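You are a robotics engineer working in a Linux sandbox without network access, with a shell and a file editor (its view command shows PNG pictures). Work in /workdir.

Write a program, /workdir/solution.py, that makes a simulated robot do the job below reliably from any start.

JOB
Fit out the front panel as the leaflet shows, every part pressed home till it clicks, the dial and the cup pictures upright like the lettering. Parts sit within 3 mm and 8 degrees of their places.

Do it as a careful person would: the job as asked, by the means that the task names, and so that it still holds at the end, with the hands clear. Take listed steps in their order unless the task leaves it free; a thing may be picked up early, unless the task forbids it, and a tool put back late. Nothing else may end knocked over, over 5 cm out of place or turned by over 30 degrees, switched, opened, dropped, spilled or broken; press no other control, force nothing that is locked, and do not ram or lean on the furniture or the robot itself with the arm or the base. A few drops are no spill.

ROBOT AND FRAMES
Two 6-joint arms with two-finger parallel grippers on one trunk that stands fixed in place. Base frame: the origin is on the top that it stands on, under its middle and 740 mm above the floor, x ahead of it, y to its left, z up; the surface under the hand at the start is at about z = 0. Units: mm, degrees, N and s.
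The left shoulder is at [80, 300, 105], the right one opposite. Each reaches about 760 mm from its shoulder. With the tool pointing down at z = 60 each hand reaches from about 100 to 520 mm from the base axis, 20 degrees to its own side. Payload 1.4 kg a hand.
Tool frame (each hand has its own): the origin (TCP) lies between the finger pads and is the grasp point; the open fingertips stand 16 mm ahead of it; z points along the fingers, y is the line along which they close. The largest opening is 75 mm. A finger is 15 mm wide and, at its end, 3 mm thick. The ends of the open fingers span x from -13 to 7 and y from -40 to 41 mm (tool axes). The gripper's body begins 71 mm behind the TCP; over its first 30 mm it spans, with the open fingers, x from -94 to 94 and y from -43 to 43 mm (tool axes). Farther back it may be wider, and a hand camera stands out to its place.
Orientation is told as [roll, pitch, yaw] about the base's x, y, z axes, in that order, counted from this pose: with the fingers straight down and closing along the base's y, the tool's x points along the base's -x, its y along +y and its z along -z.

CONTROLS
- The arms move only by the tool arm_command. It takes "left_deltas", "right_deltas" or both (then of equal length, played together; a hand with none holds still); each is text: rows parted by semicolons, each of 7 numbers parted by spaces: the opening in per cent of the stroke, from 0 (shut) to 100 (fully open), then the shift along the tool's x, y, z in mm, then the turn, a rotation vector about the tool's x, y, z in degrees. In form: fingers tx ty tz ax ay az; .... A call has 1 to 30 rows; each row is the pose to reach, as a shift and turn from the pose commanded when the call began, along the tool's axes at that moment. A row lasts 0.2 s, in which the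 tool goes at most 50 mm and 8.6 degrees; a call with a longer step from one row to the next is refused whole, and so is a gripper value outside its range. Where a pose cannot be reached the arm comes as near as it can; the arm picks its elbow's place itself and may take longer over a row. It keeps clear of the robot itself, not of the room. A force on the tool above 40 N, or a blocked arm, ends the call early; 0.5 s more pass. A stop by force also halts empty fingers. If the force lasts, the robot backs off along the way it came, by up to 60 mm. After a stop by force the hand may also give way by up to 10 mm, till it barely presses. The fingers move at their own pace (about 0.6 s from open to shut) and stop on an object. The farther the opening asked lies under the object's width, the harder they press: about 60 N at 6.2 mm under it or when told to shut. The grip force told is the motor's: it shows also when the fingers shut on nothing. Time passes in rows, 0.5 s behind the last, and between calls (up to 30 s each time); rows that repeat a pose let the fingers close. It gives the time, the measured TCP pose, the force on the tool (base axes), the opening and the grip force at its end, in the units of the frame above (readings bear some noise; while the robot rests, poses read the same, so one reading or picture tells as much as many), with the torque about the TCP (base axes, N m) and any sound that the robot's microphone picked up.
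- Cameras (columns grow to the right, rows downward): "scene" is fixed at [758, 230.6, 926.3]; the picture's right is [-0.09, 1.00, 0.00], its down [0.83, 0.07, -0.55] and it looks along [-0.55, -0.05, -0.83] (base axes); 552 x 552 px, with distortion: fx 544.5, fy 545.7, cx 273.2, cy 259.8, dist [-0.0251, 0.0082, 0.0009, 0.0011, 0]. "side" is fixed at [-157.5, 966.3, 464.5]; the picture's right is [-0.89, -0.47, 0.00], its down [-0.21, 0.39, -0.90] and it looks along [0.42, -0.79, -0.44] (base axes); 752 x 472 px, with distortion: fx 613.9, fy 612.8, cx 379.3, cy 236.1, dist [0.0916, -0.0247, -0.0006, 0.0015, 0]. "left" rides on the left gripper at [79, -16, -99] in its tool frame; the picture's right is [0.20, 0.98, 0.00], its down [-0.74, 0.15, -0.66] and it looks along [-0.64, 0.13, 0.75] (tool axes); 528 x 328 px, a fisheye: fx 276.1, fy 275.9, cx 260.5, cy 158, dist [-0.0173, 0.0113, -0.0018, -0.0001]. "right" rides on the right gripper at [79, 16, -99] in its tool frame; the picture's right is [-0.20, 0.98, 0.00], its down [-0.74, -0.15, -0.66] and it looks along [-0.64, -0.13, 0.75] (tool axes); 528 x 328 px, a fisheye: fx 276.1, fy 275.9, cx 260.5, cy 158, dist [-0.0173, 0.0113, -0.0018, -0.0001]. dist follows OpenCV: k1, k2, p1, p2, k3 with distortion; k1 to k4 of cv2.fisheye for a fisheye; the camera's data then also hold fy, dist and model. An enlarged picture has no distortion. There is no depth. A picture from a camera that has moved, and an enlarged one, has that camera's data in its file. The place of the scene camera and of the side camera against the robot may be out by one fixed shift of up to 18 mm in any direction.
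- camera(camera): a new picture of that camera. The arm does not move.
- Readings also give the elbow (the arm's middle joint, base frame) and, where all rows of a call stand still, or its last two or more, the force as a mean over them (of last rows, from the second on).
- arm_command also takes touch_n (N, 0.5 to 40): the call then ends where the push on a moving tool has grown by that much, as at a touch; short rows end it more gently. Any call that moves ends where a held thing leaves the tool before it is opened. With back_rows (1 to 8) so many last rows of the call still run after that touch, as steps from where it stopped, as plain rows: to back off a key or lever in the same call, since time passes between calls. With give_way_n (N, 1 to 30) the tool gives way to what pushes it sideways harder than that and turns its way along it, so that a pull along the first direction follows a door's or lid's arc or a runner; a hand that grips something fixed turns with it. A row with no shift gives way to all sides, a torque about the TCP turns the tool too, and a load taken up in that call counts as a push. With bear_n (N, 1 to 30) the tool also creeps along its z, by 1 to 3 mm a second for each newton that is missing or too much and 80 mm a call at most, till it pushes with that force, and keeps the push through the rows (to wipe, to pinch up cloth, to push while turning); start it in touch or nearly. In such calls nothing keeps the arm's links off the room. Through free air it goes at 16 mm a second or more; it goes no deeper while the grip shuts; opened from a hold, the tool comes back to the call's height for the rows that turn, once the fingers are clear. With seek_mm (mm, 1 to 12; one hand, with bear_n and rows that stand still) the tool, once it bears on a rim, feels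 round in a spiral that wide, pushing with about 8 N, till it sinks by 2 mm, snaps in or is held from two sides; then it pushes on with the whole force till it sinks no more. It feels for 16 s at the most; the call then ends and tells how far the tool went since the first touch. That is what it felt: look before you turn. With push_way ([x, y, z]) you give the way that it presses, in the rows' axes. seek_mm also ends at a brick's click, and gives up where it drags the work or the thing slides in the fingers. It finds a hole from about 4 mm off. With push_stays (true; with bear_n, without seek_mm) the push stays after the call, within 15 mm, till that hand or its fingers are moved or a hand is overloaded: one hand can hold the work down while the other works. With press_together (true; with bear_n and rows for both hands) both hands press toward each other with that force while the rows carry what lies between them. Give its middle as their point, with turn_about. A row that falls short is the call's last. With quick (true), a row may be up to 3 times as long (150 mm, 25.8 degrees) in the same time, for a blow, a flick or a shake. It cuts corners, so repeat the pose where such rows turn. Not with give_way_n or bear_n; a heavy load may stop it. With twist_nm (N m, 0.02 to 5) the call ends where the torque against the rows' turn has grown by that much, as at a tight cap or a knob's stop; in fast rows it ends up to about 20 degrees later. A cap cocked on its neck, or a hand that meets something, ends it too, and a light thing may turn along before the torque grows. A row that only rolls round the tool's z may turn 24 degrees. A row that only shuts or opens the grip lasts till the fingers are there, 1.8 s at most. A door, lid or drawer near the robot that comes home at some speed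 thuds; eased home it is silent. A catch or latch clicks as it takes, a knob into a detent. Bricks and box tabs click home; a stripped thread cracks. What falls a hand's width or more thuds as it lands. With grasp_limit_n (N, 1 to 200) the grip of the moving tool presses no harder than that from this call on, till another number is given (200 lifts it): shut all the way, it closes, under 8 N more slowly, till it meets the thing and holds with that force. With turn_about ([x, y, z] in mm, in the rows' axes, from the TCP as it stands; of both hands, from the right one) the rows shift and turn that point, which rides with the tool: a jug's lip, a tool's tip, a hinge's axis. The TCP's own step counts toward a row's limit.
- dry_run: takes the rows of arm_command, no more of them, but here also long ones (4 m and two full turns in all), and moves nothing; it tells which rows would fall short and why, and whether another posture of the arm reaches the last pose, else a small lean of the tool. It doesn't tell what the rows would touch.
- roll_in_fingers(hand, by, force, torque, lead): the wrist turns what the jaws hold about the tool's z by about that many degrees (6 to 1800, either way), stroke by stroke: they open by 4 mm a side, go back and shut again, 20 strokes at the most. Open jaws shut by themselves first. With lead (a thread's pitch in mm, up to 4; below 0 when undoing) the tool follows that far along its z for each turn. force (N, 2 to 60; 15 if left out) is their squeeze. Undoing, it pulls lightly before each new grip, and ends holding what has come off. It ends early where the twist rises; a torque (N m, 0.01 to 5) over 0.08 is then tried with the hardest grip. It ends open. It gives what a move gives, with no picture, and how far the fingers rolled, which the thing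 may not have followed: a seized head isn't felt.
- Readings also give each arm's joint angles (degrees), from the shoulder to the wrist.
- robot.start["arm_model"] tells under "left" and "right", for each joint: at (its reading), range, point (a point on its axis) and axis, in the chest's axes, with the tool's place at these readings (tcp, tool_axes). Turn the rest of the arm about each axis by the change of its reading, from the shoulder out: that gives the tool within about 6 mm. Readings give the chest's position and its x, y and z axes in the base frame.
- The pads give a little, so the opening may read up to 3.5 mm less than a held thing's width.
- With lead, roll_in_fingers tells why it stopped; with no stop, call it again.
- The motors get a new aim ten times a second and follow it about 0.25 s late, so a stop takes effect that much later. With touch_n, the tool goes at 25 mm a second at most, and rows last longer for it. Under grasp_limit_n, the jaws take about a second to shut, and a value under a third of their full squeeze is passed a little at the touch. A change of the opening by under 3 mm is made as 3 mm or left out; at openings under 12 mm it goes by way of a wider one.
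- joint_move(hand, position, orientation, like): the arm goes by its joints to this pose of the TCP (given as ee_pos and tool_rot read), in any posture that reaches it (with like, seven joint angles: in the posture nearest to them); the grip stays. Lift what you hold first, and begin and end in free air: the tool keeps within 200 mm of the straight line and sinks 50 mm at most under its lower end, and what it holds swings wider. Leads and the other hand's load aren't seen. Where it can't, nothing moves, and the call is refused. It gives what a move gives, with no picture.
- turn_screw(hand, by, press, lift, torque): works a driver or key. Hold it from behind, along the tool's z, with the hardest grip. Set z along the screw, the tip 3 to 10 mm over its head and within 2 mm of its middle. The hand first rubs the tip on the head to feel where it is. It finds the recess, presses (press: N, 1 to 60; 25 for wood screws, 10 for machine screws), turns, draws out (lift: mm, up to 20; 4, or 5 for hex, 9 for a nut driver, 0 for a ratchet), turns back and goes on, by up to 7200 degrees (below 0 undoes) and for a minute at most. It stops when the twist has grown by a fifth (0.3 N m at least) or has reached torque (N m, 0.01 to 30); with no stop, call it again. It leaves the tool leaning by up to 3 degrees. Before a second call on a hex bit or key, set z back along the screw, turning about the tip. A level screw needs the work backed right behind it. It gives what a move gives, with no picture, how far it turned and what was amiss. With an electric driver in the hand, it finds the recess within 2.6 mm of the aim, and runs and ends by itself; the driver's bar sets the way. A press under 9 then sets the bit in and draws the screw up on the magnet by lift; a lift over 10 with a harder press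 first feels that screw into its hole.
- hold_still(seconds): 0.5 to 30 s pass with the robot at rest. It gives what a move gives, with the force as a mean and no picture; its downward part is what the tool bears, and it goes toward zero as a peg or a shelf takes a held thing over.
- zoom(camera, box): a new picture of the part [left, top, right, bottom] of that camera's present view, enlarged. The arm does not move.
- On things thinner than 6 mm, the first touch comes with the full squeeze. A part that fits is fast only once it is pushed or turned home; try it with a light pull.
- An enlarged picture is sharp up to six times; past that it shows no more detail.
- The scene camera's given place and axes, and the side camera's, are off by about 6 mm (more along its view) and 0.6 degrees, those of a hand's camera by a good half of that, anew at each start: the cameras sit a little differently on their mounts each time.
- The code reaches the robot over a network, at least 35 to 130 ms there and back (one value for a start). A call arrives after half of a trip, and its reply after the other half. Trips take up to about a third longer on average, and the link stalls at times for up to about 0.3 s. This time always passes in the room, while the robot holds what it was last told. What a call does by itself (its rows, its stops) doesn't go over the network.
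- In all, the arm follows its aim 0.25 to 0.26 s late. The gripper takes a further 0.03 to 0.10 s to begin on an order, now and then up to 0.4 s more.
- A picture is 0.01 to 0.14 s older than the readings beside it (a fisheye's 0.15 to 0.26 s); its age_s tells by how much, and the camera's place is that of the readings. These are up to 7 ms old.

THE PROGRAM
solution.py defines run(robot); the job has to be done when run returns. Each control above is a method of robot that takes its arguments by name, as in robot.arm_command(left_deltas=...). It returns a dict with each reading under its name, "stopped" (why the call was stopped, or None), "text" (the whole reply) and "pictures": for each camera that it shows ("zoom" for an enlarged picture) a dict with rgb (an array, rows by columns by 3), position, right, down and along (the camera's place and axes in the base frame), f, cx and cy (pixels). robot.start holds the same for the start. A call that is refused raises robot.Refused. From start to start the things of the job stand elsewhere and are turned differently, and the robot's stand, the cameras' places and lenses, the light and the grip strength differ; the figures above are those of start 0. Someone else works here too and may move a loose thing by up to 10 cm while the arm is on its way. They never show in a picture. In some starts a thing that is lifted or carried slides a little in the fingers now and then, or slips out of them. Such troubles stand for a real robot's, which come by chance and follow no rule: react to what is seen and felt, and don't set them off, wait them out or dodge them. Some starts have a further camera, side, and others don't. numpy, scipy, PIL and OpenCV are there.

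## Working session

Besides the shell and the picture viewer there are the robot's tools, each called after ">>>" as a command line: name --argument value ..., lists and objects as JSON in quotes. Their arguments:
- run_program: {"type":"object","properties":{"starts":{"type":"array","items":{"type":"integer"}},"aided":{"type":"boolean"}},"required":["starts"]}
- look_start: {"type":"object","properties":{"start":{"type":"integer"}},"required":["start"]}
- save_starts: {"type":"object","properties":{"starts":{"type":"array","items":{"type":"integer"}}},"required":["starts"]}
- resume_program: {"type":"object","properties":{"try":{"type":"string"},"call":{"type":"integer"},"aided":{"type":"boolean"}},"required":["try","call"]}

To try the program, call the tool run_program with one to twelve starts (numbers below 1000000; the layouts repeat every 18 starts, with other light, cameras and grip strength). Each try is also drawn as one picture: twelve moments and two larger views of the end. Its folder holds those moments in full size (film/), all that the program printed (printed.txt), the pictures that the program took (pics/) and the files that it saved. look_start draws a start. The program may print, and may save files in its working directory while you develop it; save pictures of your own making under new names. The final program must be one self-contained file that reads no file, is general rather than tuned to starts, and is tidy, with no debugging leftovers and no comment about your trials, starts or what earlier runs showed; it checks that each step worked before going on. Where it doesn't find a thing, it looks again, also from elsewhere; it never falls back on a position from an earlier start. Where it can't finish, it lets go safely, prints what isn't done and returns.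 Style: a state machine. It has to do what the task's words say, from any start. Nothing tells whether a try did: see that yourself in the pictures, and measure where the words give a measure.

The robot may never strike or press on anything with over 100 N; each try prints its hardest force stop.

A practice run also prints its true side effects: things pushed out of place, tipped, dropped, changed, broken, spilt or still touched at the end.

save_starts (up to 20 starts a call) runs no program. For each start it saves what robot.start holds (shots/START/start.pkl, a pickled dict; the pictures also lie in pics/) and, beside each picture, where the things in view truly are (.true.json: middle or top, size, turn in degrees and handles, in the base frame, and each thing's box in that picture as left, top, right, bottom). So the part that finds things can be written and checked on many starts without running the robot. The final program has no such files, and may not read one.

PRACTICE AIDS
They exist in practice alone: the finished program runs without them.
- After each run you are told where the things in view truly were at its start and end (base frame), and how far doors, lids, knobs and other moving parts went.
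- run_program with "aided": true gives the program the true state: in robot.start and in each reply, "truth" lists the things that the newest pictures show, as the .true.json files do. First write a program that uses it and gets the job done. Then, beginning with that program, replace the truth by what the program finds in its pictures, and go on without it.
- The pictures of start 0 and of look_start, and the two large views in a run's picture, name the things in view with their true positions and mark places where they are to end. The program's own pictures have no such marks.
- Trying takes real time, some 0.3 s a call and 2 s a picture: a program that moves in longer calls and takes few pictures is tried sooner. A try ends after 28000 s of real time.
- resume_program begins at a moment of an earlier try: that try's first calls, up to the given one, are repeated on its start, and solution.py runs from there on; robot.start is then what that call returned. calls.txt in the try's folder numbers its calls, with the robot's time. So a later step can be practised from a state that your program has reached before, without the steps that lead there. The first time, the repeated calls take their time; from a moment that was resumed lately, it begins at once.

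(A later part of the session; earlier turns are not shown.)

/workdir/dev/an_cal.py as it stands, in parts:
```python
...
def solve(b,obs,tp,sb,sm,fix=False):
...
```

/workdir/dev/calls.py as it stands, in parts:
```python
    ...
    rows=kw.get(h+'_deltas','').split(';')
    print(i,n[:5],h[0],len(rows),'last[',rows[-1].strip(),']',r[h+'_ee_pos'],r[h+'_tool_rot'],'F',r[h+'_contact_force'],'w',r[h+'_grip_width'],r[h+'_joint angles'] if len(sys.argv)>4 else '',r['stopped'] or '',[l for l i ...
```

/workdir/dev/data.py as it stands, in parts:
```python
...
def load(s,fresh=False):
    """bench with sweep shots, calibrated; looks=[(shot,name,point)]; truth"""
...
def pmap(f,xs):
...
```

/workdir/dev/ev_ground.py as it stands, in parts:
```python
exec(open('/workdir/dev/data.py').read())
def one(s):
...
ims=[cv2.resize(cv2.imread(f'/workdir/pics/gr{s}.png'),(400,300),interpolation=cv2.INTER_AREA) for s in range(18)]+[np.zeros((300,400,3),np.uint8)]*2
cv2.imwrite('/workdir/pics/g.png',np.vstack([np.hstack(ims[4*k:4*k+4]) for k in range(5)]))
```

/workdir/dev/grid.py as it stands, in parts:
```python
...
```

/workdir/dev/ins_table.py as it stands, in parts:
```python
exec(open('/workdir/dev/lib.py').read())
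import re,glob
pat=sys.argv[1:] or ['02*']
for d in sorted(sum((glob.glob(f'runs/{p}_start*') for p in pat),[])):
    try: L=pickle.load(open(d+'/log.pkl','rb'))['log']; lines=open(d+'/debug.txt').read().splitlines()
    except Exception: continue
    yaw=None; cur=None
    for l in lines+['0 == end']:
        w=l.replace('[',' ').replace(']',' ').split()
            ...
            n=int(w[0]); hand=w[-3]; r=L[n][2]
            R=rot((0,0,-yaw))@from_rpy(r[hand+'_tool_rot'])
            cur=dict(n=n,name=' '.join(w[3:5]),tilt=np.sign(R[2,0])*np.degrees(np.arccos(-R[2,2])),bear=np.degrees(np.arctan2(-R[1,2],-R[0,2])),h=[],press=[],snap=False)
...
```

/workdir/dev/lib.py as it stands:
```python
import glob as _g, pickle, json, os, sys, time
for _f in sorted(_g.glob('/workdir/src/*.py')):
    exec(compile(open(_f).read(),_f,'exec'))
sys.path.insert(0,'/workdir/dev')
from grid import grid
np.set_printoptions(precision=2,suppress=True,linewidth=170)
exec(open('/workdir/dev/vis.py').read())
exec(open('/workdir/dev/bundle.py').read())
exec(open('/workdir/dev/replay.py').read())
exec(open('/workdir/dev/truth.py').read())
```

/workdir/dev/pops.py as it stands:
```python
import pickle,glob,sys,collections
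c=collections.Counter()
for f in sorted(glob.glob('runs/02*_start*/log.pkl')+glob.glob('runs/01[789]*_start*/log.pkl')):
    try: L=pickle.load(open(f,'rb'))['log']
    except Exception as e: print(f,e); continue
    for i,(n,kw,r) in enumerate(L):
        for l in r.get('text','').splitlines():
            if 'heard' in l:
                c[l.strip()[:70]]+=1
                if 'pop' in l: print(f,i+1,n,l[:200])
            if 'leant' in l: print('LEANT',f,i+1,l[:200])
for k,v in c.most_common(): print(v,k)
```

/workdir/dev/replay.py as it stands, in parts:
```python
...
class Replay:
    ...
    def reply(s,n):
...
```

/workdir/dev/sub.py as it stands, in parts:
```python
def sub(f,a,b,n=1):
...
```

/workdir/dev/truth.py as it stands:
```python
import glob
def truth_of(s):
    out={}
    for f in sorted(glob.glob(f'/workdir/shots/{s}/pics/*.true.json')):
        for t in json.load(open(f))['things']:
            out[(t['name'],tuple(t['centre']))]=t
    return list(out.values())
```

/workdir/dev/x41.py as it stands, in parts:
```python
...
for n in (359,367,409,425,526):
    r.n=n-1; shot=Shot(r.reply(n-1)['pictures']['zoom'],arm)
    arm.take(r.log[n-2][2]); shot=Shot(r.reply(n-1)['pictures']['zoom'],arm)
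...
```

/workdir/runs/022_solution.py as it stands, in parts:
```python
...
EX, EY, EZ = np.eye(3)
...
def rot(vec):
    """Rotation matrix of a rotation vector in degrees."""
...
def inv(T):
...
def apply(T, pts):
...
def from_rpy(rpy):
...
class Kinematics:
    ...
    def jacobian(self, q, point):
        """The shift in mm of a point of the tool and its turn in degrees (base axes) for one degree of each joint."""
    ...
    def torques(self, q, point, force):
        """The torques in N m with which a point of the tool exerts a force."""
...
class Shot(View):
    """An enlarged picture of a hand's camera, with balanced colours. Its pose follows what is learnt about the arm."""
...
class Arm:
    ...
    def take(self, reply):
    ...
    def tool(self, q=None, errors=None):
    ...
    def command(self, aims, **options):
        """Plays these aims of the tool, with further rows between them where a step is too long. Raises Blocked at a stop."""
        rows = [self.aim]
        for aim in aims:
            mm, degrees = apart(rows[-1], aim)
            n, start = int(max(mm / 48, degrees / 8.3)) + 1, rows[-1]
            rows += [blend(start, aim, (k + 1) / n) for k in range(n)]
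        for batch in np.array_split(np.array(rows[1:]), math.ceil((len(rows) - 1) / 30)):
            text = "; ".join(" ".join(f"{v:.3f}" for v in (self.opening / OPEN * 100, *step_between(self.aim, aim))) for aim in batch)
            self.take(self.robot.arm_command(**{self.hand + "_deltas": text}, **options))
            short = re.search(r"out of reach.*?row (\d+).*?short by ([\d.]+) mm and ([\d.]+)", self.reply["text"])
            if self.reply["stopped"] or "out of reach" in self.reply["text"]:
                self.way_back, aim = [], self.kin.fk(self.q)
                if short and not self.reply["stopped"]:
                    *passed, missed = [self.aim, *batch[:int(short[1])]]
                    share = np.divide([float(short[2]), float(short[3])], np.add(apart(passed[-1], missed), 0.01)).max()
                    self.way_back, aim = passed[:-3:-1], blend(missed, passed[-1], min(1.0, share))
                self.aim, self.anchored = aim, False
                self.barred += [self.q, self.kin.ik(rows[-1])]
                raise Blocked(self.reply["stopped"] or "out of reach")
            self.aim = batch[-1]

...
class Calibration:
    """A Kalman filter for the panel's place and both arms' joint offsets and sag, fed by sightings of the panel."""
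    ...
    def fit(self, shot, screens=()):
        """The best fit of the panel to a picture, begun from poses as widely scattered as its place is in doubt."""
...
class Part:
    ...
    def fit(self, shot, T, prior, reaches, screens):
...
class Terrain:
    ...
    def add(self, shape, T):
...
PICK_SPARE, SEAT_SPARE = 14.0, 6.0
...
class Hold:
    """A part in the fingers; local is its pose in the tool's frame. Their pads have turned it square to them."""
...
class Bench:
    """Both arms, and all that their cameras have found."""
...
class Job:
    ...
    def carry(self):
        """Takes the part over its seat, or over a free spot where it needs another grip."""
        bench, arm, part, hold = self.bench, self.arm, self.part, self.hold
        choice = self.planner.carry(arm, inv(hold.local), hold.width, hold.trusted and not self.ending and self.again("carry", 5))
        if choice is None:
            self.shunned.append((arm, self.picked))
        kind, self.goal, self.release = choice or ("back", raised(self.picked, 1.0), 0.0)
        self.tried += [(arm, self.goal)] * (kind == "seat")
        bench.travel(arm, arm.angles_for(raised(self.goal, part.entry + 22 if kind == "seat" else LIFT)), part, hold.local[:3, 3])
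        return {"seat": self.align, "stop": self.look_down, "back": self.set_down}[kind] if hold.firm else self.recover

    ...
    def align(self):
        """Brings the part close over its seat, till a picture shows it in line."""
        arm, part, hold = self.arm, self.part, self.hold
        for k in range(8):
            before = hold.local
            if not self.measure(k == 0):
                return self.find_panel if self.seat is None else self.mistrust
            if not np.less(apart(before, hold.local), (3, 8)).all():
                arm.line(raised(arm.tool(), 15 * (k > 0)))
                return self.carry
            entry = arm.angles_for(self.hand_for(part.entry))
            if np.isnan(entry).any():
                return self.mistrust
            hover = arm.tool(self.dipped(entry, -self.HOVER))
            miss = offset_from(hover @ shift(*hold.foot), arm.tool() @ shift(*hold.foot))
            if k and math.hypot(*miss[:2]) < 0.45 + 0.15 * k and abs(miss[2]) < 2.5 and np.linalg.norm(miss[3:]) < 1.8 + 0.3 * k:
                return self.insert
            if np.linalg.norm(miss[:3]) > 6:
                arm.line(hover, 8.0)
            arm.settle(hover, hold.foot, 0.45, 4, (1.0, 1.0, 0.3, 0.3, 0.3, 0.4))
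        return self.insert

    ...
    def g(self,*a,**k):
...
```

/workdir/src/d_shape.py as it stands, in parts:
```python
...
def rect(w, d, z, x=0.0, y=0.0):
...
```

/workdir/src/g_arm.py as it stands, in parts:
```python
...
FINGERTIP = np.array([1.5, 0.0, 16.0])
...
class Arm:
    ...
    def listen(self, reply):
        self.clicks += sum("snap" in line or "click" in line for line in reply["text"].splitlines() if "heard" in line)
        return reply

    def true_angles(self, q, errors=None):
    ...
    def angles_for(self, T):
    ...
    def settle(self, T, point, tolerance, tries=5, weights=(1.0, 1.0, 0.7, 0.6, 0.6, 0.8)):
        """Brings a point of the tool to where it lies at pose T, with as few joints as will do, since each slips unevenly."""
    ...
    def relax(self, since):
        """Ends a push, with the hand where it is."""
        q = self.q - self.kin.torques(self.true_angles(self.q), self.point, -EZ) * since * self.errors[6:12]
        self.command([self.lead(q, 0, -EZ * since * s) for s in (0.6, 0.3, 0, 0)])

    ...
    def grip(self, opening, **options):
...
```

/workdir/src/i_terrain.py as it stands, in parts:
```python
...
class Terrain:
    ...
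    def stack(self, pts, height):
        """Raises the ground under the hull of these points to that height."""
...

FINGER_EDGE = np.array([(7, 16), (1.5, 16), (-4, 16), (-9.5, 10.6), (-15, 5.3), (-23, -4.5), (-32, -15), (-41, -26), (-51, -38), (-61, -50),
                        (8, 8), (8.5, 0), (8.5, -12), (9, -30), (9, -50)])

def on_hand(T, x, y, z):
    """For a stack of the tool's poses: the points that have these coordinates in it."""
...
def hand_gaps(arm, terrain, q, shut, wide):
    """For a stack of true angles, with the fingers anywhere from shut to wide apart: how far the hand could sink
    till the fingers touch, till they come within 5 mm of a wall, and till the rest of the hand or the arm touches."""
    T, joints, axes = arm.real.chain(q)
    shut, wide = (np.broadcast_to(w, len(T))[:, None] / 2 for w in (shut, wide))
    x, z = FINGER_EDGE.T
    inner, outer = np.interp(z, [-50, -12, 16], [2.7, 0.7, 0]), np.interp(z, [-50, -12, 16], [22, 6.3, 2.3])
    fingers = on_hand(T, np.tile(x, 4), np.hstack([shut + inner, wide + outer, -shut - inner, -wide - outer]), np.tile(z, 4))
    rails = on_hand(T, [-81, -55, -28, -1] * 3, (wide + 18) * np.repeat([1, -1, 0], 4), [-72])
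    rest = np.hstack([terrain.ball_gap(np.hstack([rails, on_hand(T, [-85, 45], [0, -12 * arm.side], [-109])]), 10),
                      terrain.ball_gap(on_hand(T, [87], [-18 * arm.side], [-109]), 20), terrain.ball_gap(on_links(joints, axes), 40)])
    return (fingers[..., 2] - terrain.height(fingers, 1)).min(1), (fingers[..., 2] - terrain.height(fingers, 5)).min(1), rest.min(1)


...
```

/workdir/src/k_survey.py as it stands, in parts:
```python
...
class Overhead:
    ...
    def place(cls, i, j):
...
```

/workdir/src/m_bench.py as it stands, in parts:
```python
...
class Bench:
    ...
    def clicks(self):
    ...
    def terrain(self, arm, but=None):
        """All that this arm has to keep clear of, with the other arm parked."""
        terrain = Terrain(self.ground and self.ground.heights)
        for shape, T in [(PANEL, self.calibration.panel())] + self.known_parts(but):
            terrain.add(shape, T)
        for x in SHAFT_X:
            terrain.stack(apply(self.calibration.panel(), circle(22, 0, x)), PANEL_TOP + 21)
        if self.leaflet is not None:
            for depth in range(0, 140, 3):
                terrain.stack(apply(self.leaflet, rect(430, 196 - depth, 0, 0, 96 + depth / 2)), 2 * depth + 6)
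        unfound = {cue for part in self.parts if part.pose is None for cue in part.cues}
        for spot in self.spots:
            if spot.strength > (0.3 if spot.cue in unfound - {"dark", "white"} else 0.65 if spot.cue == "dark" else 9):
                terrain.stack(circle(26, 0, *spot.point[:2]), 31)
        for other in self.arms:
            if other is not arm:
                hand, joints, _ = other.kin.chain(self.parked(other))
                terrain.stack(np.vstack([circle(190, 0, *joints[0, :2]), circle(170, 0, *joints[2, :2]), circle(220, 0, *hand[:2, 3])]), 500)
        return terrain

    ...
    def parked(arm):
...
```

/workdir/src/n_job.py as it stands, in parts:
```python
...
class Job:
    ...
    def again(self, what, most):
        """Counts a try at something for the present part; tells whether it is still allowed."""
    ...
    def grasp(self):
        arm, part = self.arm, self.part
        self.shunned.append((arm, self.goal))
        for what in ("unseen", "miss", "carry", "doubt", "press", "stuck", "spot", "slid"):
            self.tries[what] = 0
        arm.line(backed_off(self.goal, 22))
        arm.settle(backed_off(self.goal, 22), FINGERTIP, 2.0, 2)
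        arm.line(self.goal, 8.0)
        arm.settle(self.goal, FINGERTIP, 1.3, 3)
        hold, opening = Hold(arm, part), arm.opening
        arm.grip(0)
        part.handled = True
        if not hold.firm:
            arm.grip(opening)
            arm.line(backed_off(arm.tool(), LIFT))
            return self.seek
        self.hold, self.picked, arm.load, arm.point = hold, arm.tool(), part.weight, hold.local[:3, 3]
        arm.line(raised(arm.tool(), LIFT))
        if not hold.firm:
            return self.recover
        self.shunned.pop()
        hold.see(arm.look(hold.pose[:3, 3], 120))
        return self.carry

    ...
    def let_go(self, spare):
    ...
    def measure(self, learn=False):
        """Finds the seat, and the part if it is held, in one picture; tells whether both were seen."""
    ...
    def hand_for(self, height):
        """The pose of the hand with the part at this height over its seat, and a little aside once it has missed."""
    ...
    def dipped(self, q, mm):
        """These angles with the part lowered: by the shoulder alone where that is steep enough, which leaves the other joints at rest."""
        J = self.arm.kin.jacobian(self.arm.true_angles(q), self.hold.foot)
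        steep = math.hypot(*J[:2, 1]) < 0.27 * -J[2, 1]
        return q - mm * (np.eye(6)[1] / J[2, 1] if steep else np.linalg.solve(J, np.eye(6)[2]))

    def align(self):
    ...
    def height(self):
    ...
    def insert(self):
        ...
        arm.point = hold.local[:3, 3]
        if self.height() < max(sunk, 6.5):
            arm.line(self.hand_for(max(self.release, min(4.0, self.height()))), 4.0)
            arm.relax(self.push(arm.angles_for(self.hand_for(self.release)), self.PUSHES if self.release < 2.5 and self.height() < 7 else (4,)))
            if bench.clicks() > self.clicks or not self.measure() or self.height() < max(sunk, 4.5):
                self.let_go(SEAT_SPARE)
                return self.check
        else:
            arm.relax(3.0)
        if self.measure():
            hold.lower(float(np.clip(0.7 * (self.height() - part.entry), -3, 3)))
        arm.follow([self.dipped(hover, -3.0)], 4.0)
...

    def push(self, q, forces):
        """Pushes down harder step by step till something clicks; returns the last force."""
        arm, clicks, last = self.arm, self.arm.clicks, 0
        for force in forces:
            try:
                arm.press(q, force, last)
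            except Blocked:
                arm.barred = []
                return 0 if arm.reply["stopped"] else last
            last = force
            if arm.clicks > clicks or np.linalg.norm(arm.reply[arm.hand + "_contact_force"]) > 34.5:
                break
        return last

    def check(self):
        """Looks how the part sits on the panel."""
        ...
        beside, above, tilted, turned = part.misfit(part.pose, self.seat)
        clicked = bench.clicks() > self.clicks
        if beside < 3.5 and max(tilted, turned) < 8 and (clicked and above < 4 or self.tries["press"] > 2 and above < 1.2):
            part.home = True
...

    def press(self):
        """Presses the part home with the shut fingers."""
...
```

```bash
cd /workdir && cat > dev/x42.py <<'E'
exec(open('/workdir/dev/data.py').read())
import glob
def one(d):
    out=[]
    try: r=Replay(d[5:]); lines=open(d+'/debug.txt').read().splitlines()
    except Exception: return out
    L=r.log; cur=None; b=Bench(r); found=False
    for l in lines+['0 == end']:
        w=l.replace('[',' ').replace(']',' ').split()
        if w[1]=='panel': place=[float(v) for v in w[3:6]]
        if w[1]=='==' and cur:
            if cur['name'][:4] in ('oran','gree','rock') and 'cap' not in cur['name'] and abs(cur['bear'])<62 and cur['tilt']>15 and min(cur['h'])<19.5:
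                arm=b.arms[cur['hand']=='right']; n=cur['n']; end=int(w[0])
                zs=[k for k in range(n-1,end) if L[k][0]=='zoom']; k=zs[min(1,len(zs)-1)]
                mv=lambda k:next(L[j][2] for j in range(k,0,-1) if L[j][0]!='zoom')
                arm.take(mv(k)); shot=Shot(r.reply(k)['pictures']['zoom'],arm); T0=arm.tool()
                f=Calibration(b.arms,*place).fit(shot); P=arm.mount@f.T
                low=None
                if k==zs[0]:
                    j=next(j for j in range(n,end) if L[j][0]=='arm_command' and L[j][2][arm.hand+'_grip_width']>arm.width+3)-1
                    arm.take(L[j][2]); P=inv(arm.tool())@T0@P
                T=inv(P); corner=min(apply(T,np.array([[-94,y,-71.] for y in(-43,0,43)])),key=lambda p:p[2]+99*(abs(p[0])>220 or abs(p[1])>55))
                out.append(f"{d[5:8]} {d[14:]:2} {n:4} {cur['name'][:4]} s{f.support:.2f} tilt {np.degrees(np.arccos(-T[2,2])):.0f} tcpz {T[2,3]:.1f} shaft {np.round(apply(P,[190,0,20]))} corner {np.round(corner)} h {cur['h'][-1]:.1f} rel {rel} {cur['press']} {'snap' if cur['snap'] else ''}")
            cur=None
        if w[1]=='plan' and w[2]=='seat': rel=float(w[-1])
        if w[1]=='==' and w[2]=='insert':
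            n=int(w[0]); hand=w[-3]; R=rot((0,0,-place[2]))@from_rpy(L[n][2][hand+'_tool_rot'])
            cur=dict(n=n,hand=hand,name=' '.join(w[3:5]),tilt=np.sign(R[2,0])*np.degrees(np.arccos(-R[2,2])),bear=np.degrees(np.arctan2(-R[1,2],-R[0,2])),h=[],press=[],snap=False)
        if cur and w[1]=='height': cur['h'].append(float(w[2]))
        if cur and w[1]=='press': cur['press']=[w[2],w[6]]
        if cur and 'snap' in l: cur['snap']=True
    return out
for o in pmap(one,sorted(glob.glob('runs/02*_start*'))):
    for l in o: print(l)
E
python3 dev/x42.py 2>&1 | sed 's/\.\([] ]\)/\1/g; s/  */ /g' | sort -k4,4
```

```text
020 14 500 gree s0.90 tilt 41 tcpz 25.4 shaft [-56 -45 -42] corner [236 14 17] h 9.1 rel 3.72 ['4', '12.6'] 
020 3 544 gree s0.86 tilt 36 tcpz 28.3 shaft [-74 -21 -44] corner [222 64 29] h 12.1 rel 3.95 ['4', '16.8'] 
021 22 616 gree s0.85 tilt 37 tcpz 19.1 shaft [-44 -69 -35] corner [230 54 20] h 4.3 rel 2.75 ['4', '6.2'] 
021 29 391 gree s0.89 tilt 36 tcpz 21.4 shaft [-60 -47 -44] corner [230 16 22] h 3.7 rel 2.73 ['4', '5.7'] 
021 31 431 gree s0.89 tilt 40 tcpz 14.9 shaft [-52 -45 -50] corner [234 14 9] h 6.1 rel 2.51 ['4', '11.4'] 
021 33 914 gree s0.87 tilt 39 tcpz 26.9 shaft [-71 -3 -48] corner [212 -47 23] h 5.1 rel 7.98 ['4', '2.7'] 
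022 24 366 gree s0.87 tilt 38 tcpz 16.9 shaft [-27 -82 -25] corner [218 86 15] h 4.1 rel 1.88 ['15', '19.6'] snap
022 25 760 gree s0.84 tilt 36 tcpz 7.7 shaft [-37 -64 -42] corner [191 124 9] h 4.8 rel 2.33 ['15', '17.'] snap
022 26 420 gree s0.88 tilt 37 tcpz 13.6 shaft [-50 46 -46] corner [224 -38 14] h 4.4 rel 1.85 ['21', '24.4'] snap
022 28 435 gree s0.87 tilt 46 tcpz 17.9 shaft [-28 -74 -30] corner [163 137 -1] h 4.2 rel 2.33 ['32', '32.5'] 
020 0 347 oran s0.89 tilt 38 tcpz 16.7 shaft [-41 -65 -37] corner [202 66 14] h 5.5 rel 1.63 ['21', '25.'] snap
020 1 350 oran s0.88 tilt 44 tcpz 24.2 shaft [-38 -66 -31] corner [202 71 10] h 8.2 rel 2.67 ['4', '11.2'] 
020 14 336 oran s0.89 tilt 41 tcpz 37.3 shaft [-71 14 -39] corner [226 32 28] h 17.6 rel 8.29 [] 
020 14 369 oran s0.89 tilt 41 tcpz 37.4 shaft [-73 14 -40] corner [224 32 29] h 18.3 rel 8.29 [] 
020 14 382 oran s0.89 tilt 41 tcpz 37.5 shaft [-73 14 -40] corner [225 31 29] h 19.5 rel 8.29 [] 
020 14 393 oran s0.89 tilt 41 tcpz 38.1 shaft [-72 16 -39] corner [226 29 29] h 20.5 rel 8.29 [] 
020 14 417 oran s0.90 tilt 40 tcpz 37.3 shaft [-73 16 -40] corner [225 29 29] h 17.9 rel 8.29 [] 
020 14 456 oran s0.90 tilt 36 tcpz 30.5 shaft [-73 22 -40] corner [224 -66 32] h 12.5 rel 3.94 ['4', '17.9'] 
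021 29 334 oran s0.90 tilt 38 tcpz 23.3 shaft [-66 -8 -48] corner [235 -22 21] h 5.0 rel 7.3 ['4', '2.8'] 
021 33 366 oran s0.91 tilt 47 tcpz 41.3 shaft [-64 42 -39] corner [233 -10 20] h 18.6 rel 6.28 [] 
021 33 386 oran s0.91 tilt 48 tcpz 42.5 shaft [-65 41 -40] corner [231 -9 19] h 19.9 rel 6.28 [] 
021 33 394 oran s0.91 tilt 47 tcpz 42.5 shaft [-64 41 -40] corner [232 -9 19] h 19.9 rel 6.28 [] 
021 33 436 oran s0.91 tilt 48 tcpz 44.3 shaft [-69 45 -45] corner [213 -53 21] h 19.8 rel 6.28 [] 
021 33 469 oran s0.91 tilt 39 tcpz 39.6 shaft [-76 18 -38] corner [224 26 33] h 19.1 rel 3.98 [] 
021 33 477 oran s0.91 tilt 39 tcpz 39.7 shaft [-76 18 -38] corner [224 26 33] h 19.7 rel 3.98 [] 
021 33 498 oran s0.91 tilt 39 tcpz 38.9 shaft [-77 17 -38] corner [223 27 34] h 18.6 rel 3.98 [] 
021 33 519 oran s0.89 tilt 40 tcpz 41.9 shaft [-79 19 -38] corner [222 24 35] h 20.3 rel 3.98 [] 
021 33 730 oran s0.90 tilt 37 tcpz 40.8 shaft [-72 -21 -27] corner [218 40 42] h 20.2 rel 5.21 [] 
021 33 741 oran s0.89 tilt 36 tcpz 39.3 shaft [-71 -22 -26] corner [218 42 42] h 17.6 rel 5.21 [] 
021 33 756 oran s0.89 tilt 36 tcpz 36.3 shaft [-68 -17 -28] corner [201 75 38] h 16.8 rel 5.21 [] 
021 33 772 oran s0.89 tilt 32 tcpz 29.6 shaft [-55 -20 -23] corner [252 8 40] h 11.7 rel 5.21 ['4', '11.6'] 
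021 33 856 oran s0.92 tilt 37 tcpz 27.3 shaft [-66 38 -40] corner [214 -88 27] h 2.1 rel 1.71 ['4', '3.7'] 
022 25 695 oran s0.82 tilt 37 tcpz 16.8 shaft [-61 -24 -49] corner [213 40 17] h 11.9 rel 5.36 ['4', '13.'] 
022 26 394 oran s0.89 tilt 38 tcpz 13.6 shaft [-52 42 -49] corner [235 -11 12] h 4.7 rel 1.96 ['26', '27.5'] snap
022 28 365 oran s0.90 tilt 35 tcpz 23.2 shaft [-64 -24 -41] corner [213 43 28] h 9.7 rel 7.04 ['4', '8.8'] 
020 14 543 rock s0.81 tilt 45 tcpz 21.0 shaft [-28 -2 -27] corner [268 44 5] h 9.5 rel 7.61 ['4', '4.'] 
020 3 586 rock s0.83 tilt 25 tcpz 19.2 shaft [-42 2 -21] corner [258 -45 44] h 7.9 rel 7.27 ['4', '6.8'] 
021 29 454 rock s0.82 tilt 48 tcpz 23.2 shaft [-30 -1 -28] corner [265 -42 0] h 11.4 rel 8.3 ['4', '9.3'] 
021 33 969 rock s0.81 tilt 36 tcpz 25.0 shaft [-37 -2 -21] corner [265 45 27] h 7.9 rel 6.26 ['4', '7.2'] 
022 30 704 rock s0.83 tilt 36 tcpz 25.1 shaft [-35 -0 -19] corner [268 -43 26] h 7.7 rel 6.67 ['4', '6.9'] 
```

```bash
cd /workdir && cat > dev/x43.py <<'E'
exec(open('/workdir/dev/lib.py').read())
import glob
rows=[]
for d in sorted(glob.glob('runs/02*_start*')):
    try: L=pickle.load(open(d+'/log.pkl','rb'))['log']; lines=open(d+'/debug.txt').read().splitlines()
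    except Exception: continue
    st=None
    for l in lines:
        w=l.replace('[',' ').replace(']',' ').split()
        if w[1]=='pick' and w[2]!='None': hand,tilt,z=w[2],float(w[4]),float(w[9])
        if w[1]=='==': st=w[2]; k=0; name=w[3] if len(w)>3 else ''
        if w[1]=='settle' and st=='grasp':
            k+=1
            if k==2 and tilt>33:
                r=L[int(w[0])-1][2]; R=from_rpy(r[hand+'_tool_rot']); s=np.sign(R[2,0]); t=np.radians(tilt)
                rows.append((s*tilt,f"{d[5:8]} {d[14:]:2} {w[0]:4} {name:6} tilt {s*tilt:.0f} z {z:.1f} corner(-90,-62) {z+62*np.cos(t)-90*np.sin(t):.0f} miss {w[4]} F {r[hand+'_contact_force']}"))
for _,l in sorted(rows,key=lambda x:-x[0]):
    if _>0: print(l)
E
python3 dev/x43.py | head -40
```

```text
020 9  389  red    tilt 42 z 21.9 corner(-90,-62) 7 miss -0.9 F [-0.9, -0.5, 1.5]
020 9  606  rocker tilt 42 z 21.9 corner(-90,-62) 8 miss -3.2 F [-2.2, 1.1, 7.9]
020 3  166  white  tilt 42 z 22.0 corner(-90,-62) 8 miss -2.3 F [-2.4, 2.8, 3.9]
022 24 399  rocker tilt 42 z 29.9 corner(-90,-62) 16 miss -7.7 F [-1.2, -0.6, 3.8]
020 0  448  rocker tilt 42 z 21.7 corner(-90,-62) 8 miss -6.2 F [-2.1, -8.5, 14.3]
022 26 448  rocker tilt 41 z 28.8 corner(-90,-62) 16 miss 0.1 F [0.3, -0.5, 1.0]
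021 20 419  rocker tilt 38 z 21.6 corner(-90,-62) 15 miss -0.4 F [-1.1, 0.6, 1.3]
020 1  434  rocker tilt 38 z 21.3 corner(-90,-62) 15 miss 0.4 F [0.7, -0.3, -0.3]
020 1  513  rocker tilt 38 z 21.3 corner(-90,-62) 15 miss 0.7 F [-1.4, -0.1, 0.6]
020 1  461  rocker tilt 38 z 21.4 corner(-90,-62) 15 miss -0.1 F [-2.3, -0.5, 0.4]
020 1  489  rocker tilt 38 z 21.5 corner(-90,-62) 15 miss -0.1 F [-0.9, -1.1, 0.2]
022 28 466  rocker tilt 38 z 21.0 corner(-90,-62) 15 miss -1. F [2.4, -1.6, 0.4]
021 31 370  orange tilt 37 z 17.8 corner(-90,-62) 13 miss -1.7 F [-0.8, 0.8, 1.5]
020 3  336  blue   tilt 36 z 21.7 corner(-90,-62) 19 miss -1.4 F [-0.3, 0.5, 0.8]
020 3  473  orange tilt 36 z 27.5 corner(-90,-62) 25 miss 0.9 F [-0.8, 0.0, -0.7]
```

```bash
cd /workdir && cat > dev/ev_grasp.py <<'E'
exec(open('/workdir/dev/lib.py').read())
import glob
rows=[]
for d in sorted(sum((glob.glob(f'runs/{p}_start*') for p in sys.argv[1:] or ['02*']),[])):
    try: L=pickle.load(open(d+'/log.pkl','rb'))['log']; lines=open(d+'/debug.txt').read().splitlines()
    except Exception: continue
    st=None
    for l in lines:
        w=l.replace('[',' ').replace(']',' ').split()
        if w[1]=='pick' and w[2]!='None': hand,tilt,z=w[2],float(w[4]),float(w[9])
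        if w[1]=='plan' and w[2]=='stop': tilt,z=float(w[4]),float(w[7])
        if w[1]=='==': st=w[2]; k=0; name=w[3] if len(w)>3 else ''; hand=w[-3] if st=='set_down' else hand if 'hand' in dir() else None
        if w[1]=='settle' and st in('grasp','set_down'):
            k+=1
            if k==2 or st=='set_down':
                r=L[int(w[0])-1][2]; R=from_rpy(r[hand+'_tool_rot']); s=np.sign(R[2,0]); t=np.radians(tilt); F=r[hand+'_contact_force']
                rows.append((s*tilt,float(w[4]),F[2],f"{d[5:8]} {d[14:]:2} {w[0]:4} {st[:5]} {name:6} tilt {s*tilt:.0f} z {z:.1f} cam {z+109*np.cos(t)+s*87*np.sin(t)-20:.0f} miss {w[2:5]} F {F} at {r[hand+'_ee_pos'][:2]}".replace("'","")))
print(len(rows))
for t,m,f,l in sorted(rows):
    if t<-46.5 or m<-2.5 and ' set_d' not in l or f>6: print(l)
E
python3 dev/ev_grasp.py | cut -c1-140;  W=220 dev/lg 022_start33 . 296 312; python3 dev/calls.py 022_start33 299 305 | cut -c1-300
```

```text
316
020 1  524  set_d rocker tilt -53 z 33.0 cam 9 miss [-0.3, 0.3, 0.1] F [-1.2, 0.3, -1.1] at [180.6, -62.7]
020 9  146  grasp white  tilt -50 z 20.8 cam 5 miss [0.3, -0.6, 0.6] F [-0.5, -0.3, -1.9] at [281.9, 337.1]
021 33 650  grasp orange tilt -49 z 22.4 cam 8 miss [0.7, 0.5, 0.2] F [-0.1, -0.3, -0.9] at [98.9, -98.1]
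022 25 391  grasp yellow tilt -48 z 20.6 cam 10 miss [0.3, -0.2, -0.9] F [3.3, 0.8, 0.3] at [702.6, 219.5]
020 14 428  set_d orange tilt -47 z 25.8 cam 17 miss [0.5, -0.6, -0.7] F [-0.8, -1.4, 0.9] at [279.5, -331.6]
022 25 820  grasp rocker tilt -47 z 26.5 cam 18 miss [-0.3, 1.5, -2.6] F [-0.9, 1.2, 0.1] at [271.5, -241.1]
022 25 682  grasp orange tilt -47 z 23.3 cam 15 miss [-0.4, -0.2, 0.5] F [0.4, 0.2, 0.3] at [549.9, 273.0]
021 20 357  grasp green  tilt -44 z 19.3 cam 18 miss [0.2, 0.3, -3.4] F [-1.2, 3.2, 0.8] at [355.4, -154.2]
022 33 117  grasp white  tilt -32 z 18.6 cam 45 miss [-3., 1.3, -5.2] F [5.9, -3.4, 1.0] at [563.0, 34.9]
022 24 386  grasp rocker tilt 0 z 30.9 cam 120 miss [5.4, 6.6, -16.5] F [-5.2, 2.5, 9.4] at [403.7, 121.7]
020 0  448  grasp rocker tilt 42 z 21.7 cam 141 miss [1.2, 2.3, -6.2] F [-2.1, -8.5, 14.3] at [227.7, 484.0]
022 28 136  set_d white  tilt 42 z 22.2 cam 141 miss [0.9, -0.1, -4.9] F [-3.2, -4.5, 12.1] at [258.7, 401.9]
022 24 399  grasp rocker tilt 42 z 29.9 cam 149 miss [-4.6, 1.7, -7.7] F [-1.2, -0.6, 3.8] at [380.3, 106.7]
020 9  606  grasp rocker tilt 42 z 21.9 cam 141 miss [0.6, 0.2, -3.2] F [-2.2, 1.1, 7.9] at [207.6, -486.0]
022 25 539  set_d blue   tilt 42 z 21.0 cam 140 miss [0.8, 0.8, -11.8] F [-2.8, 3.7, 15.3] at [97.3, 122.5]
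020 3  185  set_d white  tilt 46 z 23.8 cam 142 miss [-0.1, 0.2, -9.5] F [-2.1, 1.1, 7.7] at [287.8, -336.7]
296 measure p0.98/235 cal [-0.4 -0.3 -0.4] v60
296 seated s0.93 a0.93 q0.68 sh0.9 [0.4 -0.3 3.3 0.5] [0.4 -0.2 -0.3] clicks 1 v61
296 == next_part red cap right t 553.20
296 == approach gauge right t 553.20
296 pick right tilt 0.73 y -0.01 [424.4 -486.5 47.9] open 68.00
298 again [426.4 -486.1 23.8] moved [1.1 -1.4 -0.6 -1.3 0.1 -0. ] v62
298 pick right tilt 1.29 y -0.00 [425.5 -487.3 47.3] open 68.00
298 == grasp gauge right t 556.70
299 settle [0.1 0.2 -0.9 -0.3 -0. -0. ]
301 settle [0.3 0.7 -1.1 -0.1 0.1 -0.1]
303 !! Blocked stopped in row 6 (right hand): the held thing left the tool; the commanded pose is now the measured one
303 == recover gauge right t 566.30
305 == seek gauge right t 568.40
307 sight gauge [431.6 -488.9 68.6] s0.91 a0.98 q0.82 sh1.0 [433.3 -500.2 24.4] up [-0. -0. 1.] flat True v63
307 == approach gauge right t 570.90
307 pick right tilt 0.68 y 0.00 [432.7 -501.8 47.9] open 68.00
309 again [433.3 -497.5 22.1] moved [-0. 2.6 -2.2 -0.4 1. 0.4] v64
309 pick right tilt 5.46 y -0.01 [433.4 -498.2 45.8] open 68.00
309 == grasp gauge right t 576.00
310 settle [0.3 -0.6 -2.5 -0.2 0.2 -0.1]
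311 settle [-0.1 0.6 -1.6 0. 0.1 0. ]
299 arm_c r 3 last[ 90.667 -0.069 0.941 13.578 -0.657 -1.141 0.023 ] [425.0, -487.6, 73.1] [1.5, -0.7, -124.6] F [-0.6, 0.4, -1.1] w 67.7   []
300 arm_c r 6 last[ 90.667 0.370 -0.477 22.031 0.007 -0.000 -0.000 ] [424.7, -488.6, 51.2] [1.7, -1.1, -124.5] F [1.3, -1.3, 0.1] w 67.7   []
301 arm_c r 7 last[ 90.667 -0.132 0.043 -0.013 0.179 0.266 0.012 ] [425.0, -488.1, 51.3] [1.7, -0.8, -124.5] F [-3.7, 3.1, -2.2] w 67.7   []
302 arm_c r 3 last[ 0.000 0.000 0.000 0.000 0.000 0.000 0.000 ] [424.9, -487.8, 51.6] [1.6, -0.8, -124.5] F [-5.3, 2.9, -1.3] w 51.0   []
303 arm_c r 6 last[ 0.000 1.433 4.452 -48.090 -1.992 0.697 -0.054 ] [429.3, -490.3, 96.3] [3.2, -0.7, -124.5] F [-0.2, 0.2, 0.1] w 0.0  stopped in row 6 (right hand): the held thing left the tool; the commanded pose is now the measured one []
304 arm_c r 3 last[ 0.000 -0.367 1.675 -29.951 0.000 0.000 0.000 ] [428.3, -489.6, 121.7] [3.1, -0.7, -124.5] F [-4.5, 2.3, -2.0] w 0.0   []
305 joint r 1 last[  ] [427.3, -489.2, 121.5] [2.9, -0.7, -124.6] F [-3.9, 2.2, -2.7] w 0.0   []
```

```bash
cd /workdir && cat > dev/ev_miss.py <<'E'
exec(open('/workdir/dev/lib.py').read())
import glob,collections
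for p in sys.argv[1:]:
  S=collections.defaultdict(list)
  for d in sorted(glob.glob(f'runs/{p}_start*')):
    try: L=pickle.load(open(d+'/log.pkl','rb'))['log']; lines=open(d+'/debug.txt').read().splitlines()
    except Exception: continue
    cur=None; seen=set()
    for l in lines+['0 == end']:
        w=l.replace('[',' ').replace(']',' ').split()
        if w[1]=='==' and cur:
            S[cur['kind'],'near' if cur['r']<260 else 'far'].append(('M' if w[2] in('align','mistrust') else 'r' if cur['rub'] else '.')); cur=None
        if w[1]=='==' and w[2]=='insert' and ' '.join(w[3:-3]) not in seen:
            seen.add(' '.join(w[3:-3])); hand=w[-3]; r=L[int(w[0])][2]; x,y=r[hand+'_ee_pos'][:2]
            cur=dict(kind=w[-4],r=np.hypot(x-60,abs(y)-300),rub=False)
        if cur and w[1]=='rub': cur['rub']=True
  print(p,{k[0]+' '+k[1]:''.join(sorted(v)) for k,v in sorted(S.items())})
E
python3 dev/ev_miss.py 020 021 022
```

```text
020 {'cap far': '......rrrrrr', 'cap near': '........Mrrrrr', 'gauge far': '.r', 'gauge near': '.rr', 'knob far': '.', 'knob near': '.......', 'lens far': '..r', 'lens near': '..Mrrrr', 'rocker far': 'M', 'rocker near': '..r'}
021 {'cap far': '.......Mrrrrr', 'cap near': '........rrrr', 'gauge far': '.r', 'gauge near': '...', 'knob far': '...r', 'knob near': '......', 'lens far': '....rr', 'lens near': '..Mr', 'rocker far': '..r', 'rocker near': '.r'}
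022 {'cap far': '......rrrrr', 'cap near': '..........MMrrrrrrr', 'gauge far': 'r', 'gauge near': '...rr', 'knob far': '...rr', 'knob near': '......r', 'lens far': '...Mr', 'lens near': '....Mrr', 'rocker far': '..', 'rocker near': '..Mr'}
```

```bash
cd /workdir
cat > dev/e1.py <<'E'
exec(open('/workdir/dev/sub.py').read())
sub('src/g_arm.py','''        self.clicks += sum("snap" in line or "click" in line for line in reply["text"].splitlines() if "heard" in line)
''','''        """Counts the parts that click home, less those that pop out again."""
        for line in re.findall("heard.*", reply["text"]):
            self.clicks += ("snap" in line or "click" in line) - ("pop" in line)
''')
sub('src/g_arm.py','''        """Ends a push, with the hand where it is."""
        q = self.q - self.kin.torques(self.true_angles(self.q), self.point, -EZ) * since * self.errors[6:12]
''','''        """Ends a push, with the hand where it is. The arm is left a little bent, so that it doesn't pull."""
        q = self.q - 0.55 * self.kin.torques(self.true_angles(self.q), self.point, -EZ) * since * self.errors[6:12]
''')
sub('src/n_job.py','''        """These angles with the part lowered: by the shoulder alone where that is steep enough, which leaves the other joints at rest."""
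        J = self.arm.kin.jacobian(self.arm.true_angles(q), self.hold.foot)
        steep = math.hypot(*J[:2, 1]) < 0.27 * -J[2, 1]
        return q - mm * (np.eye(6)[1] / J[2, 1] if steep else np.linalg.solve(J, np.eye(6)[2]))
''','''        """These angles with the part lowered by the shoulder alone, which leaves the other joints at rest."""
        return q - mm * np.eye(6)[1] / self.arm.kin.jacobian(self.arm.true_angles(q), self.hold.foot)[2, 1]
''')
sub('src/n_job.py','''        arm.settle(self.goal, FINGERTIP, 1.3, 3)
        hold, opening = Hold(arm, part), arm.opening
        arm.grip(0)
        part.handled = True
        if not hold.firm:
''','''        reached = np.linalg.norm(arm.settle(self.goal, FINGERTIP, 1.3, 3)[:3]) < 9
        hold, opening, part.handled = Hold(arm, part), arm.opening, True
        if reached:
            arm.grip(0)
        if not (reached and hold.firm):
''')
sub('src/n_job.py','''        if self.height() < max(sunk, 6.5):
            arm.line(self.hand_for(max(self.release, min(4.0, self.height()))), 4.0)
            arm.relax(self.push(arm.angles_for(self.hand_for(self.release)), self.PUSHES if self.release < 2.5 and self.height() < 7 else (4,)))
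            if bench.clicks() > self.clicks or not self.measure() or self.height() < max(sunk, 4.5):
                self.let_go(SEAT_SPARE)
                return self.check
        else:
            arm.relax(3.0)
        if self.measure():
''','''        inside, force = self.height() < max(sunk, 6.5), 3.0
        if inside and not self.clicked():
            arm.line(self.hand_for(max(self.release, min(4.0, self.height()))), 4.0)
            force = self.push(arm.angles_for(self.hand_for(self.release)), self.PUSHES if self.release < 2.5 and self.height() < 7 else (4,))
        arm.relax(force)
        seen = not self.clicked() and self.measure()
        if self.clicked() or inside and (not seen or self.height() < max(sunk, 4.5)):
            self.let_go(SEAT_SPARE)
            return self.check
        if seen:
''')
sub('src/n_job.py','''        arm, clicks, last = self.arm, self.arm.clicks, 0
        for force in forces:
            try:
                arm.press(q, force, last)
            except Blocked:
                arm.barred = []
                return 0 if arm.reply["stopped"] else last
            last = force
            if arm.clicks > clicks or np.linalg.norm(arm.reply[arm.hand + "_contact_force"]) > 34.5:
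                break
        return last
''','''        arm, last = self.arm, 0
        for force in forces:
            if self.clicked() or last and np.linalg.norm(arm.reply[arm.hand + "_contact_force"]) + force - last > 38:
                break
            try:
                arm.press(q, force, last)
            except Blocked:
                arm.barred = []
                return 0 if arm.reply["stopped"] else last
            last = force
        return last

    def clicked(self):
        return self.bench.clicks() > self.clicks
''')
sub('src/n_job.py','''        clicked = bench.clicks() > self.clicks
        if beside < 3.5 and max(tilted, turned) < 8 and (clicked and above < 4 or''','''        if beside < 3.5 and max(tilted, turned) < 8 and (self.clicked() and above < 4 or''')
sub('src/m_bench.py','''2 * depth + 6)
''','''2 * depth + 6)
            terrain.stack(apply(self.leaflet, rect(2400, 600, 0, 0, 555)), 400)
''')
sub('src/m_bench.py','''with the other arm parked."""''','''with the other arm parked. The bench ends behind the leaflet."""''')
sub('src/i_terrain.py','''(-15, 5.3), (-23, -4.5), (-32, -15), (-41, -26), (-51, -38), (-61, -50),
''','''(-15, 5.3), (-26, -4.5), (-37, -14), (-48, -23), (-59, -32), (-70, -41), (-81, -49),
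''')
sub('src/i_terrain.py','''    rails = on_hand(T, [-81, -55, -28, -1] * 3, (wide + 18) * np.repeat([1, -1, 0], 4), [-72])
''','''    rails = on_hand(T, [-85, -55, -28, -1] * 3, (wide + 18) * np.repeat([1, -1, 0], 4), [-56, -64, -72, -72] * 3)
''')
E
python3 dev/e1.py; cat dev/ev_plan.py; grep -n "def rect" -A4 src/d_shape.py
```

```text
exec(open('/workdir/dev/data.py').read())
POSES=pickle.load(open('/workdir/cache/poses.pkl','rb'))
def f(s):
    b,looks,truth=load(s); b.map_ground(); out=[]
    for k,T in POSES[s].items(): b.parts[k].pose=T
    b.map_ground()
    for a in b.arms: a.q=b.parked(a)
    for k,part in enumerate(b.parts):
        if k<6 or k>8: part.home=True; continue
        if part.pose is None: out.append(f'{k}:none'); continue
        t0=time.time(); txt=f'{k}:'
        v=min(viewpoint(a,b.terrain(a),part.pose[:3,3])[0] for a in b.arms)
        if v>30: txt+=f'[view {v:.0f}]'
        pl=Planner(part,b.seat(part),{a:b.terrain(a,part) for a in b.arms},b.free_spots(part),[])
        for n in range(5):
            c=pl.pick(part.pose)
            if c is None: txt+='NOPICK'; break
            a,T,o=c; part.pose; w=Hold.__new__(Hold); lo=inv(T)@part.pose; be=math.degrees(math.atan2(lo[1,1],lo[1,0])); hh=apply(inv(lo),(2,0,16-part.depth))[2]; _,w,zz=min(part.pinches,key=lambda p:abs(wrap(2*(p[0]-be)))+abs(p[2]-hh)); txt+='*'*(zz!=part.pinches[0][2]); a.opening=a.width=o; cp=strain(a,pl.terrains[a],T[None],w,PICK_SPARE)[0][0]
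            q=a.angles_for(raised(T,LIFT)); 
            if route(a,b.terrain(a),q) is None: txt+='!route'
            a.q=q; a.width=a.opening=w; G=inv(part.pose)@T; r=pl.carry(a,G,w); txt+=f"{a.hand[0]}{tilt_of(T):.0f}({cp:.0f})"
            if r is None: txt+='NOCARRY'; break
            q=a.angles_for(raised(r[1],part.entry+22 if r[0]=='seat' else LIFT))
            if route(a,b.terrain(a,part),q,inv(G)[:3,3]) is None: txt+='!route'
            a.q=q
            if r[0]=='seat': txt+=f">S{tilt_of(r[1]):.0f}({pl.seat_costs(a,G[None],w)[0].min():.0f})"+(f'rel{r[2]:.0f}' if r[2] else ''); break
            W=r[1]@inv(G); part.pose=pose(part.nearest_rest(W[:3,:3]),W[:3,3]); part.pose[2,3]-=apply(part.pose,part.shape.verts)[:,2].min(); txt+=f'>P{tilt_of(r[1]):.0f} '
        part.home=True; out.append(txt+(f' {time.time()-t0:.0f}s' if time.time()-t0>4 else ''))
    return f'{s} '+' | '.join(out)
for o in pmap(f,[int(x) for x in sys.argv[1:]] or range(18)): print(o)
51:def rect(w, d, z, x=0.0, y=0.0):
52-    return np.array([[x + w / 2, y - d / 2, z], [x + w / 2, y + d / 2, z], [x - w / 2, y + d / 2, z], [x - w / 2, y - d / 2, z]])
53-
54-
55-def circle(dia, z, x=0.0, y=0.0, n=24):
```

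```bash
cd /workdir && time python3 dev/ev_plan.py 2>&1 | cut -c1-200
```

```text
0 6:l12(2)>P3 r45(3)>S36(5)rel3 4s | 7:l3(0)>P1 l41(3)>S40(6)rel3 | 8:l31(2)>P33 r0(0)>S0(2)rel5 5s
1 6:l3(0)>P1 r45(3)>S36(5)rel3 5s | 7:l45(4)>S36(5)rel3 | 8:r10(1)>P10 r34(3)>S48(11)rel7 6s
2 6:r37(4)>S44(7)rel3 | 7:l43(4)>S40(10)rel5 | 8:r21(1)>P22 r34(3)>S48(11)rel7 5s
3 6:l29(9)>S52(12)rel2 4s | 7:r7(0)>P7 r45(3)>S36(5)rel3 5s | 8:r33(2)>S24(3)rel7
4 6:r37(4)>S44(7)rel3 | 7:r45(3)>S36(6)rel3 | 8:r42(4)>P35 r4(0)>S4(2)rel5 4s
5 6:r16(11)>P11 r45(3)>S36(5)rel3 4s | 7:l11(0)>P11 l41(3)>S40(6)rel3 | 8:r46(3)>S36(5)rel7
6 6:l6(0)>P1 l45(3)>S36(5)rel3 | 7:r45(3)>S36(5)rel3 | 8:*l12(inf)>P6 r34(3)>S48(11)rel7
7 6:l49(4)>S32(4)rel2 | 7:r16(2)>P15 l45(3)>S36(5)rel3 5s | 8:r2(0)>P2 l46(3)>P36 l0(0)>S0(2)rel4 7s
8 6:r15(0)>P15 r45(3)>S36(9)rel5 4s | 7:r3(0)>P3 r45(3)>S36(6)rel5 | 8:r18(3)>P49 r0(0)>S0(2)rel4 5s
9 6:l41(3)>S28(4)rel9 | 7:r33(4)>S48(13)rel8 | 8:r14(2)>P53 r0(0)>S0(2)rel4 5s
10 6:r45(10)>S36(6)rel4 4s | 7:l19(1)>P19 l45(3)>S36(5)rel3 5s | 8:r34(3)>S48(11)rel7
11 6:r1(0)>P1 r45(3)>S36(5)rel3 5s | 7:r6(0)>P1 r45(3)>S36(5)rel3 5s | 8:*r6(0)>P6 r42(3)>S40(6)rel7 5s
12 6:r20(1)>P38 r37(2)>S44(7)rel6 5s | 7:r34(2)>S48(11)rel5 | 8:r2(0)>P2 l46(3)>S36(5)rel7 6s
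13 6:r29(3)>S52(12)rel2 | 7:r41(3)>S40(6)rel3 | 8:l42(3)>P35 l0(0)>S0(2)rel5 5s
14 6:r37(4)>S44(7)rel5 | 7:r41(3)>S40(8)rel3 | 8:r42(3)>S40(6)rel7
15 6:r3(0)>P1 r49(9)>S32(5)rel2 5s | 7:r3(0)>P1 r45(3)>S36(8)rel5 5s | 8:r2(0)>P2 r46(3)>S36(6)rel7 5s
16 6:r45(4)>S36(6)rel4 | 7:l37(4)>S44(7)rel6 | 8:r34(6)>S48(11)rel7
17 6:r17(1)>P42 r29(1)>S52(13)rel2 5s | 7:r31(5)>S52(16)rel10 4s | 8:r46(3)>P36 r0(0)>S0(2)rel5 5s
real	3m23.257s
user	6m13.987s
sys	0m6.494s
```

```bash
cd /workdir && W=200 dev/lg 022_start30 "pick|again|hold|sight|settle|plan" 436 470; python3 - <<'E'
import cv2,numpy as np
ims=[]
for n in (68,70,71,72,74,75,79,82,87,92,97,107):
    im=cv2.imread(f'/workdir/runs/022_start30/v{n:03d}.jpg'); h,w=im.shape[:2]
    m=(im[...,0]>200)&(im[...,1]<90)&(im[...,2]>200)
    hsv=cv2.cvtColor(cv2.GaussianBlur(im,(0,0),3),cv2.COLOR_BGR2HSV); o=((hsv[...,0]>6)&(hsv[...,0]<18)&(hsv[...,1]>170)&(hsv[...,2]>60)).astype(np.float32); o=cv2.GaussianBlur(o,(0,0),12)
    y,x=np.unravel_index(o.argmax(),o.shape); r=w//7
    c=cv2.getRectSubPix(im,(2*r,2*r),(float(x),float(y))); c=cv2.resize(c,(380,380),interpolation=cv2.INTER_CUBIC); cv2.putText(c,str(n),(5,25),0,.8,(0,255,255),2); ims.append(c)
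cv2.imwrite('/workdir/pics/g.png',np.vstack([np.hstack(ims[4*k:4*k+4]) for k in range(3)]))
E
```

```text
436 pick right tilt 5.80 y 0.04 [479.3 -186.6 20.3] open 31.50
438 again [467.2 -182.3 11.7] moved [-2.9 0.9 -0.9 -0.8 -4.3 0.7] v65
438 pick right tilt 6.38 y 0.05 [476.6 -185.7 20.1] open 31.50
440 settle [0.4 0.5 2.2 -0.2 -0.8 0.1]
444 settle [-0.7 0.1 -1.8 -0.6 -0.1 -0.1]
447 hold True s0.80 a0.76 q0.47 sh1.0 w 16.30 off [0.4 0.3 0.5 0.2 -0.5 0.3] at [12.1 0.3 9.7] v66
447 plan stop tilt 30.14 [406.9 -474.7 22.9] rel 0.00
449 hold True s0.83 a0.76 q0.49 sh1.0 w 16.30 off [0.5 0.3 0.5 0.1 -0.4 0.3] at [12.2 0.3 9.7] v67
453 settle [-1.1 -0.2 -1.5 -0.2 -0.1 0. ]
459 sight orange lens [411.1 -469.8 9.9] s0.83 a0.87 q0.57 sh1.0 [412.2 -473.8 8.1] up [1. -0.2 0.2] flat True v68
459 pick right tilt 29.59 y 0.10 [407.3 -485.9 20.1] open 31.50
461 sight orange lens [412.2 -473.8 8.1] s0.63 a0.65 q0.32 sh1.0 [410.2 -474.8 8.5] up [1. 0.1 0.2] flat True v69
461 again [410.2 -474.8 8.5] moved [-2. -1. 0.5 5.1 10.7 -1.1] v70
461 pick right tilt 32.99 y 0.05 [404.6 -487.3 20.4] open 31.50
463 settle [0.6 0.5 1.8 0. -0.5 0.1]
465 settle [0.8 0.1 -1.1 -0.2 -0.6 -0.1]
468 hold True s0.87 a0.94 q0.44 sh0.9 w 16.10 off [0. 0. 0. 0. 0. 0.] at [-2.4 0. 20.5] v71
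468 plan seat tilt 35.88 [283.5 92.1 49. ] rel 1.95
```

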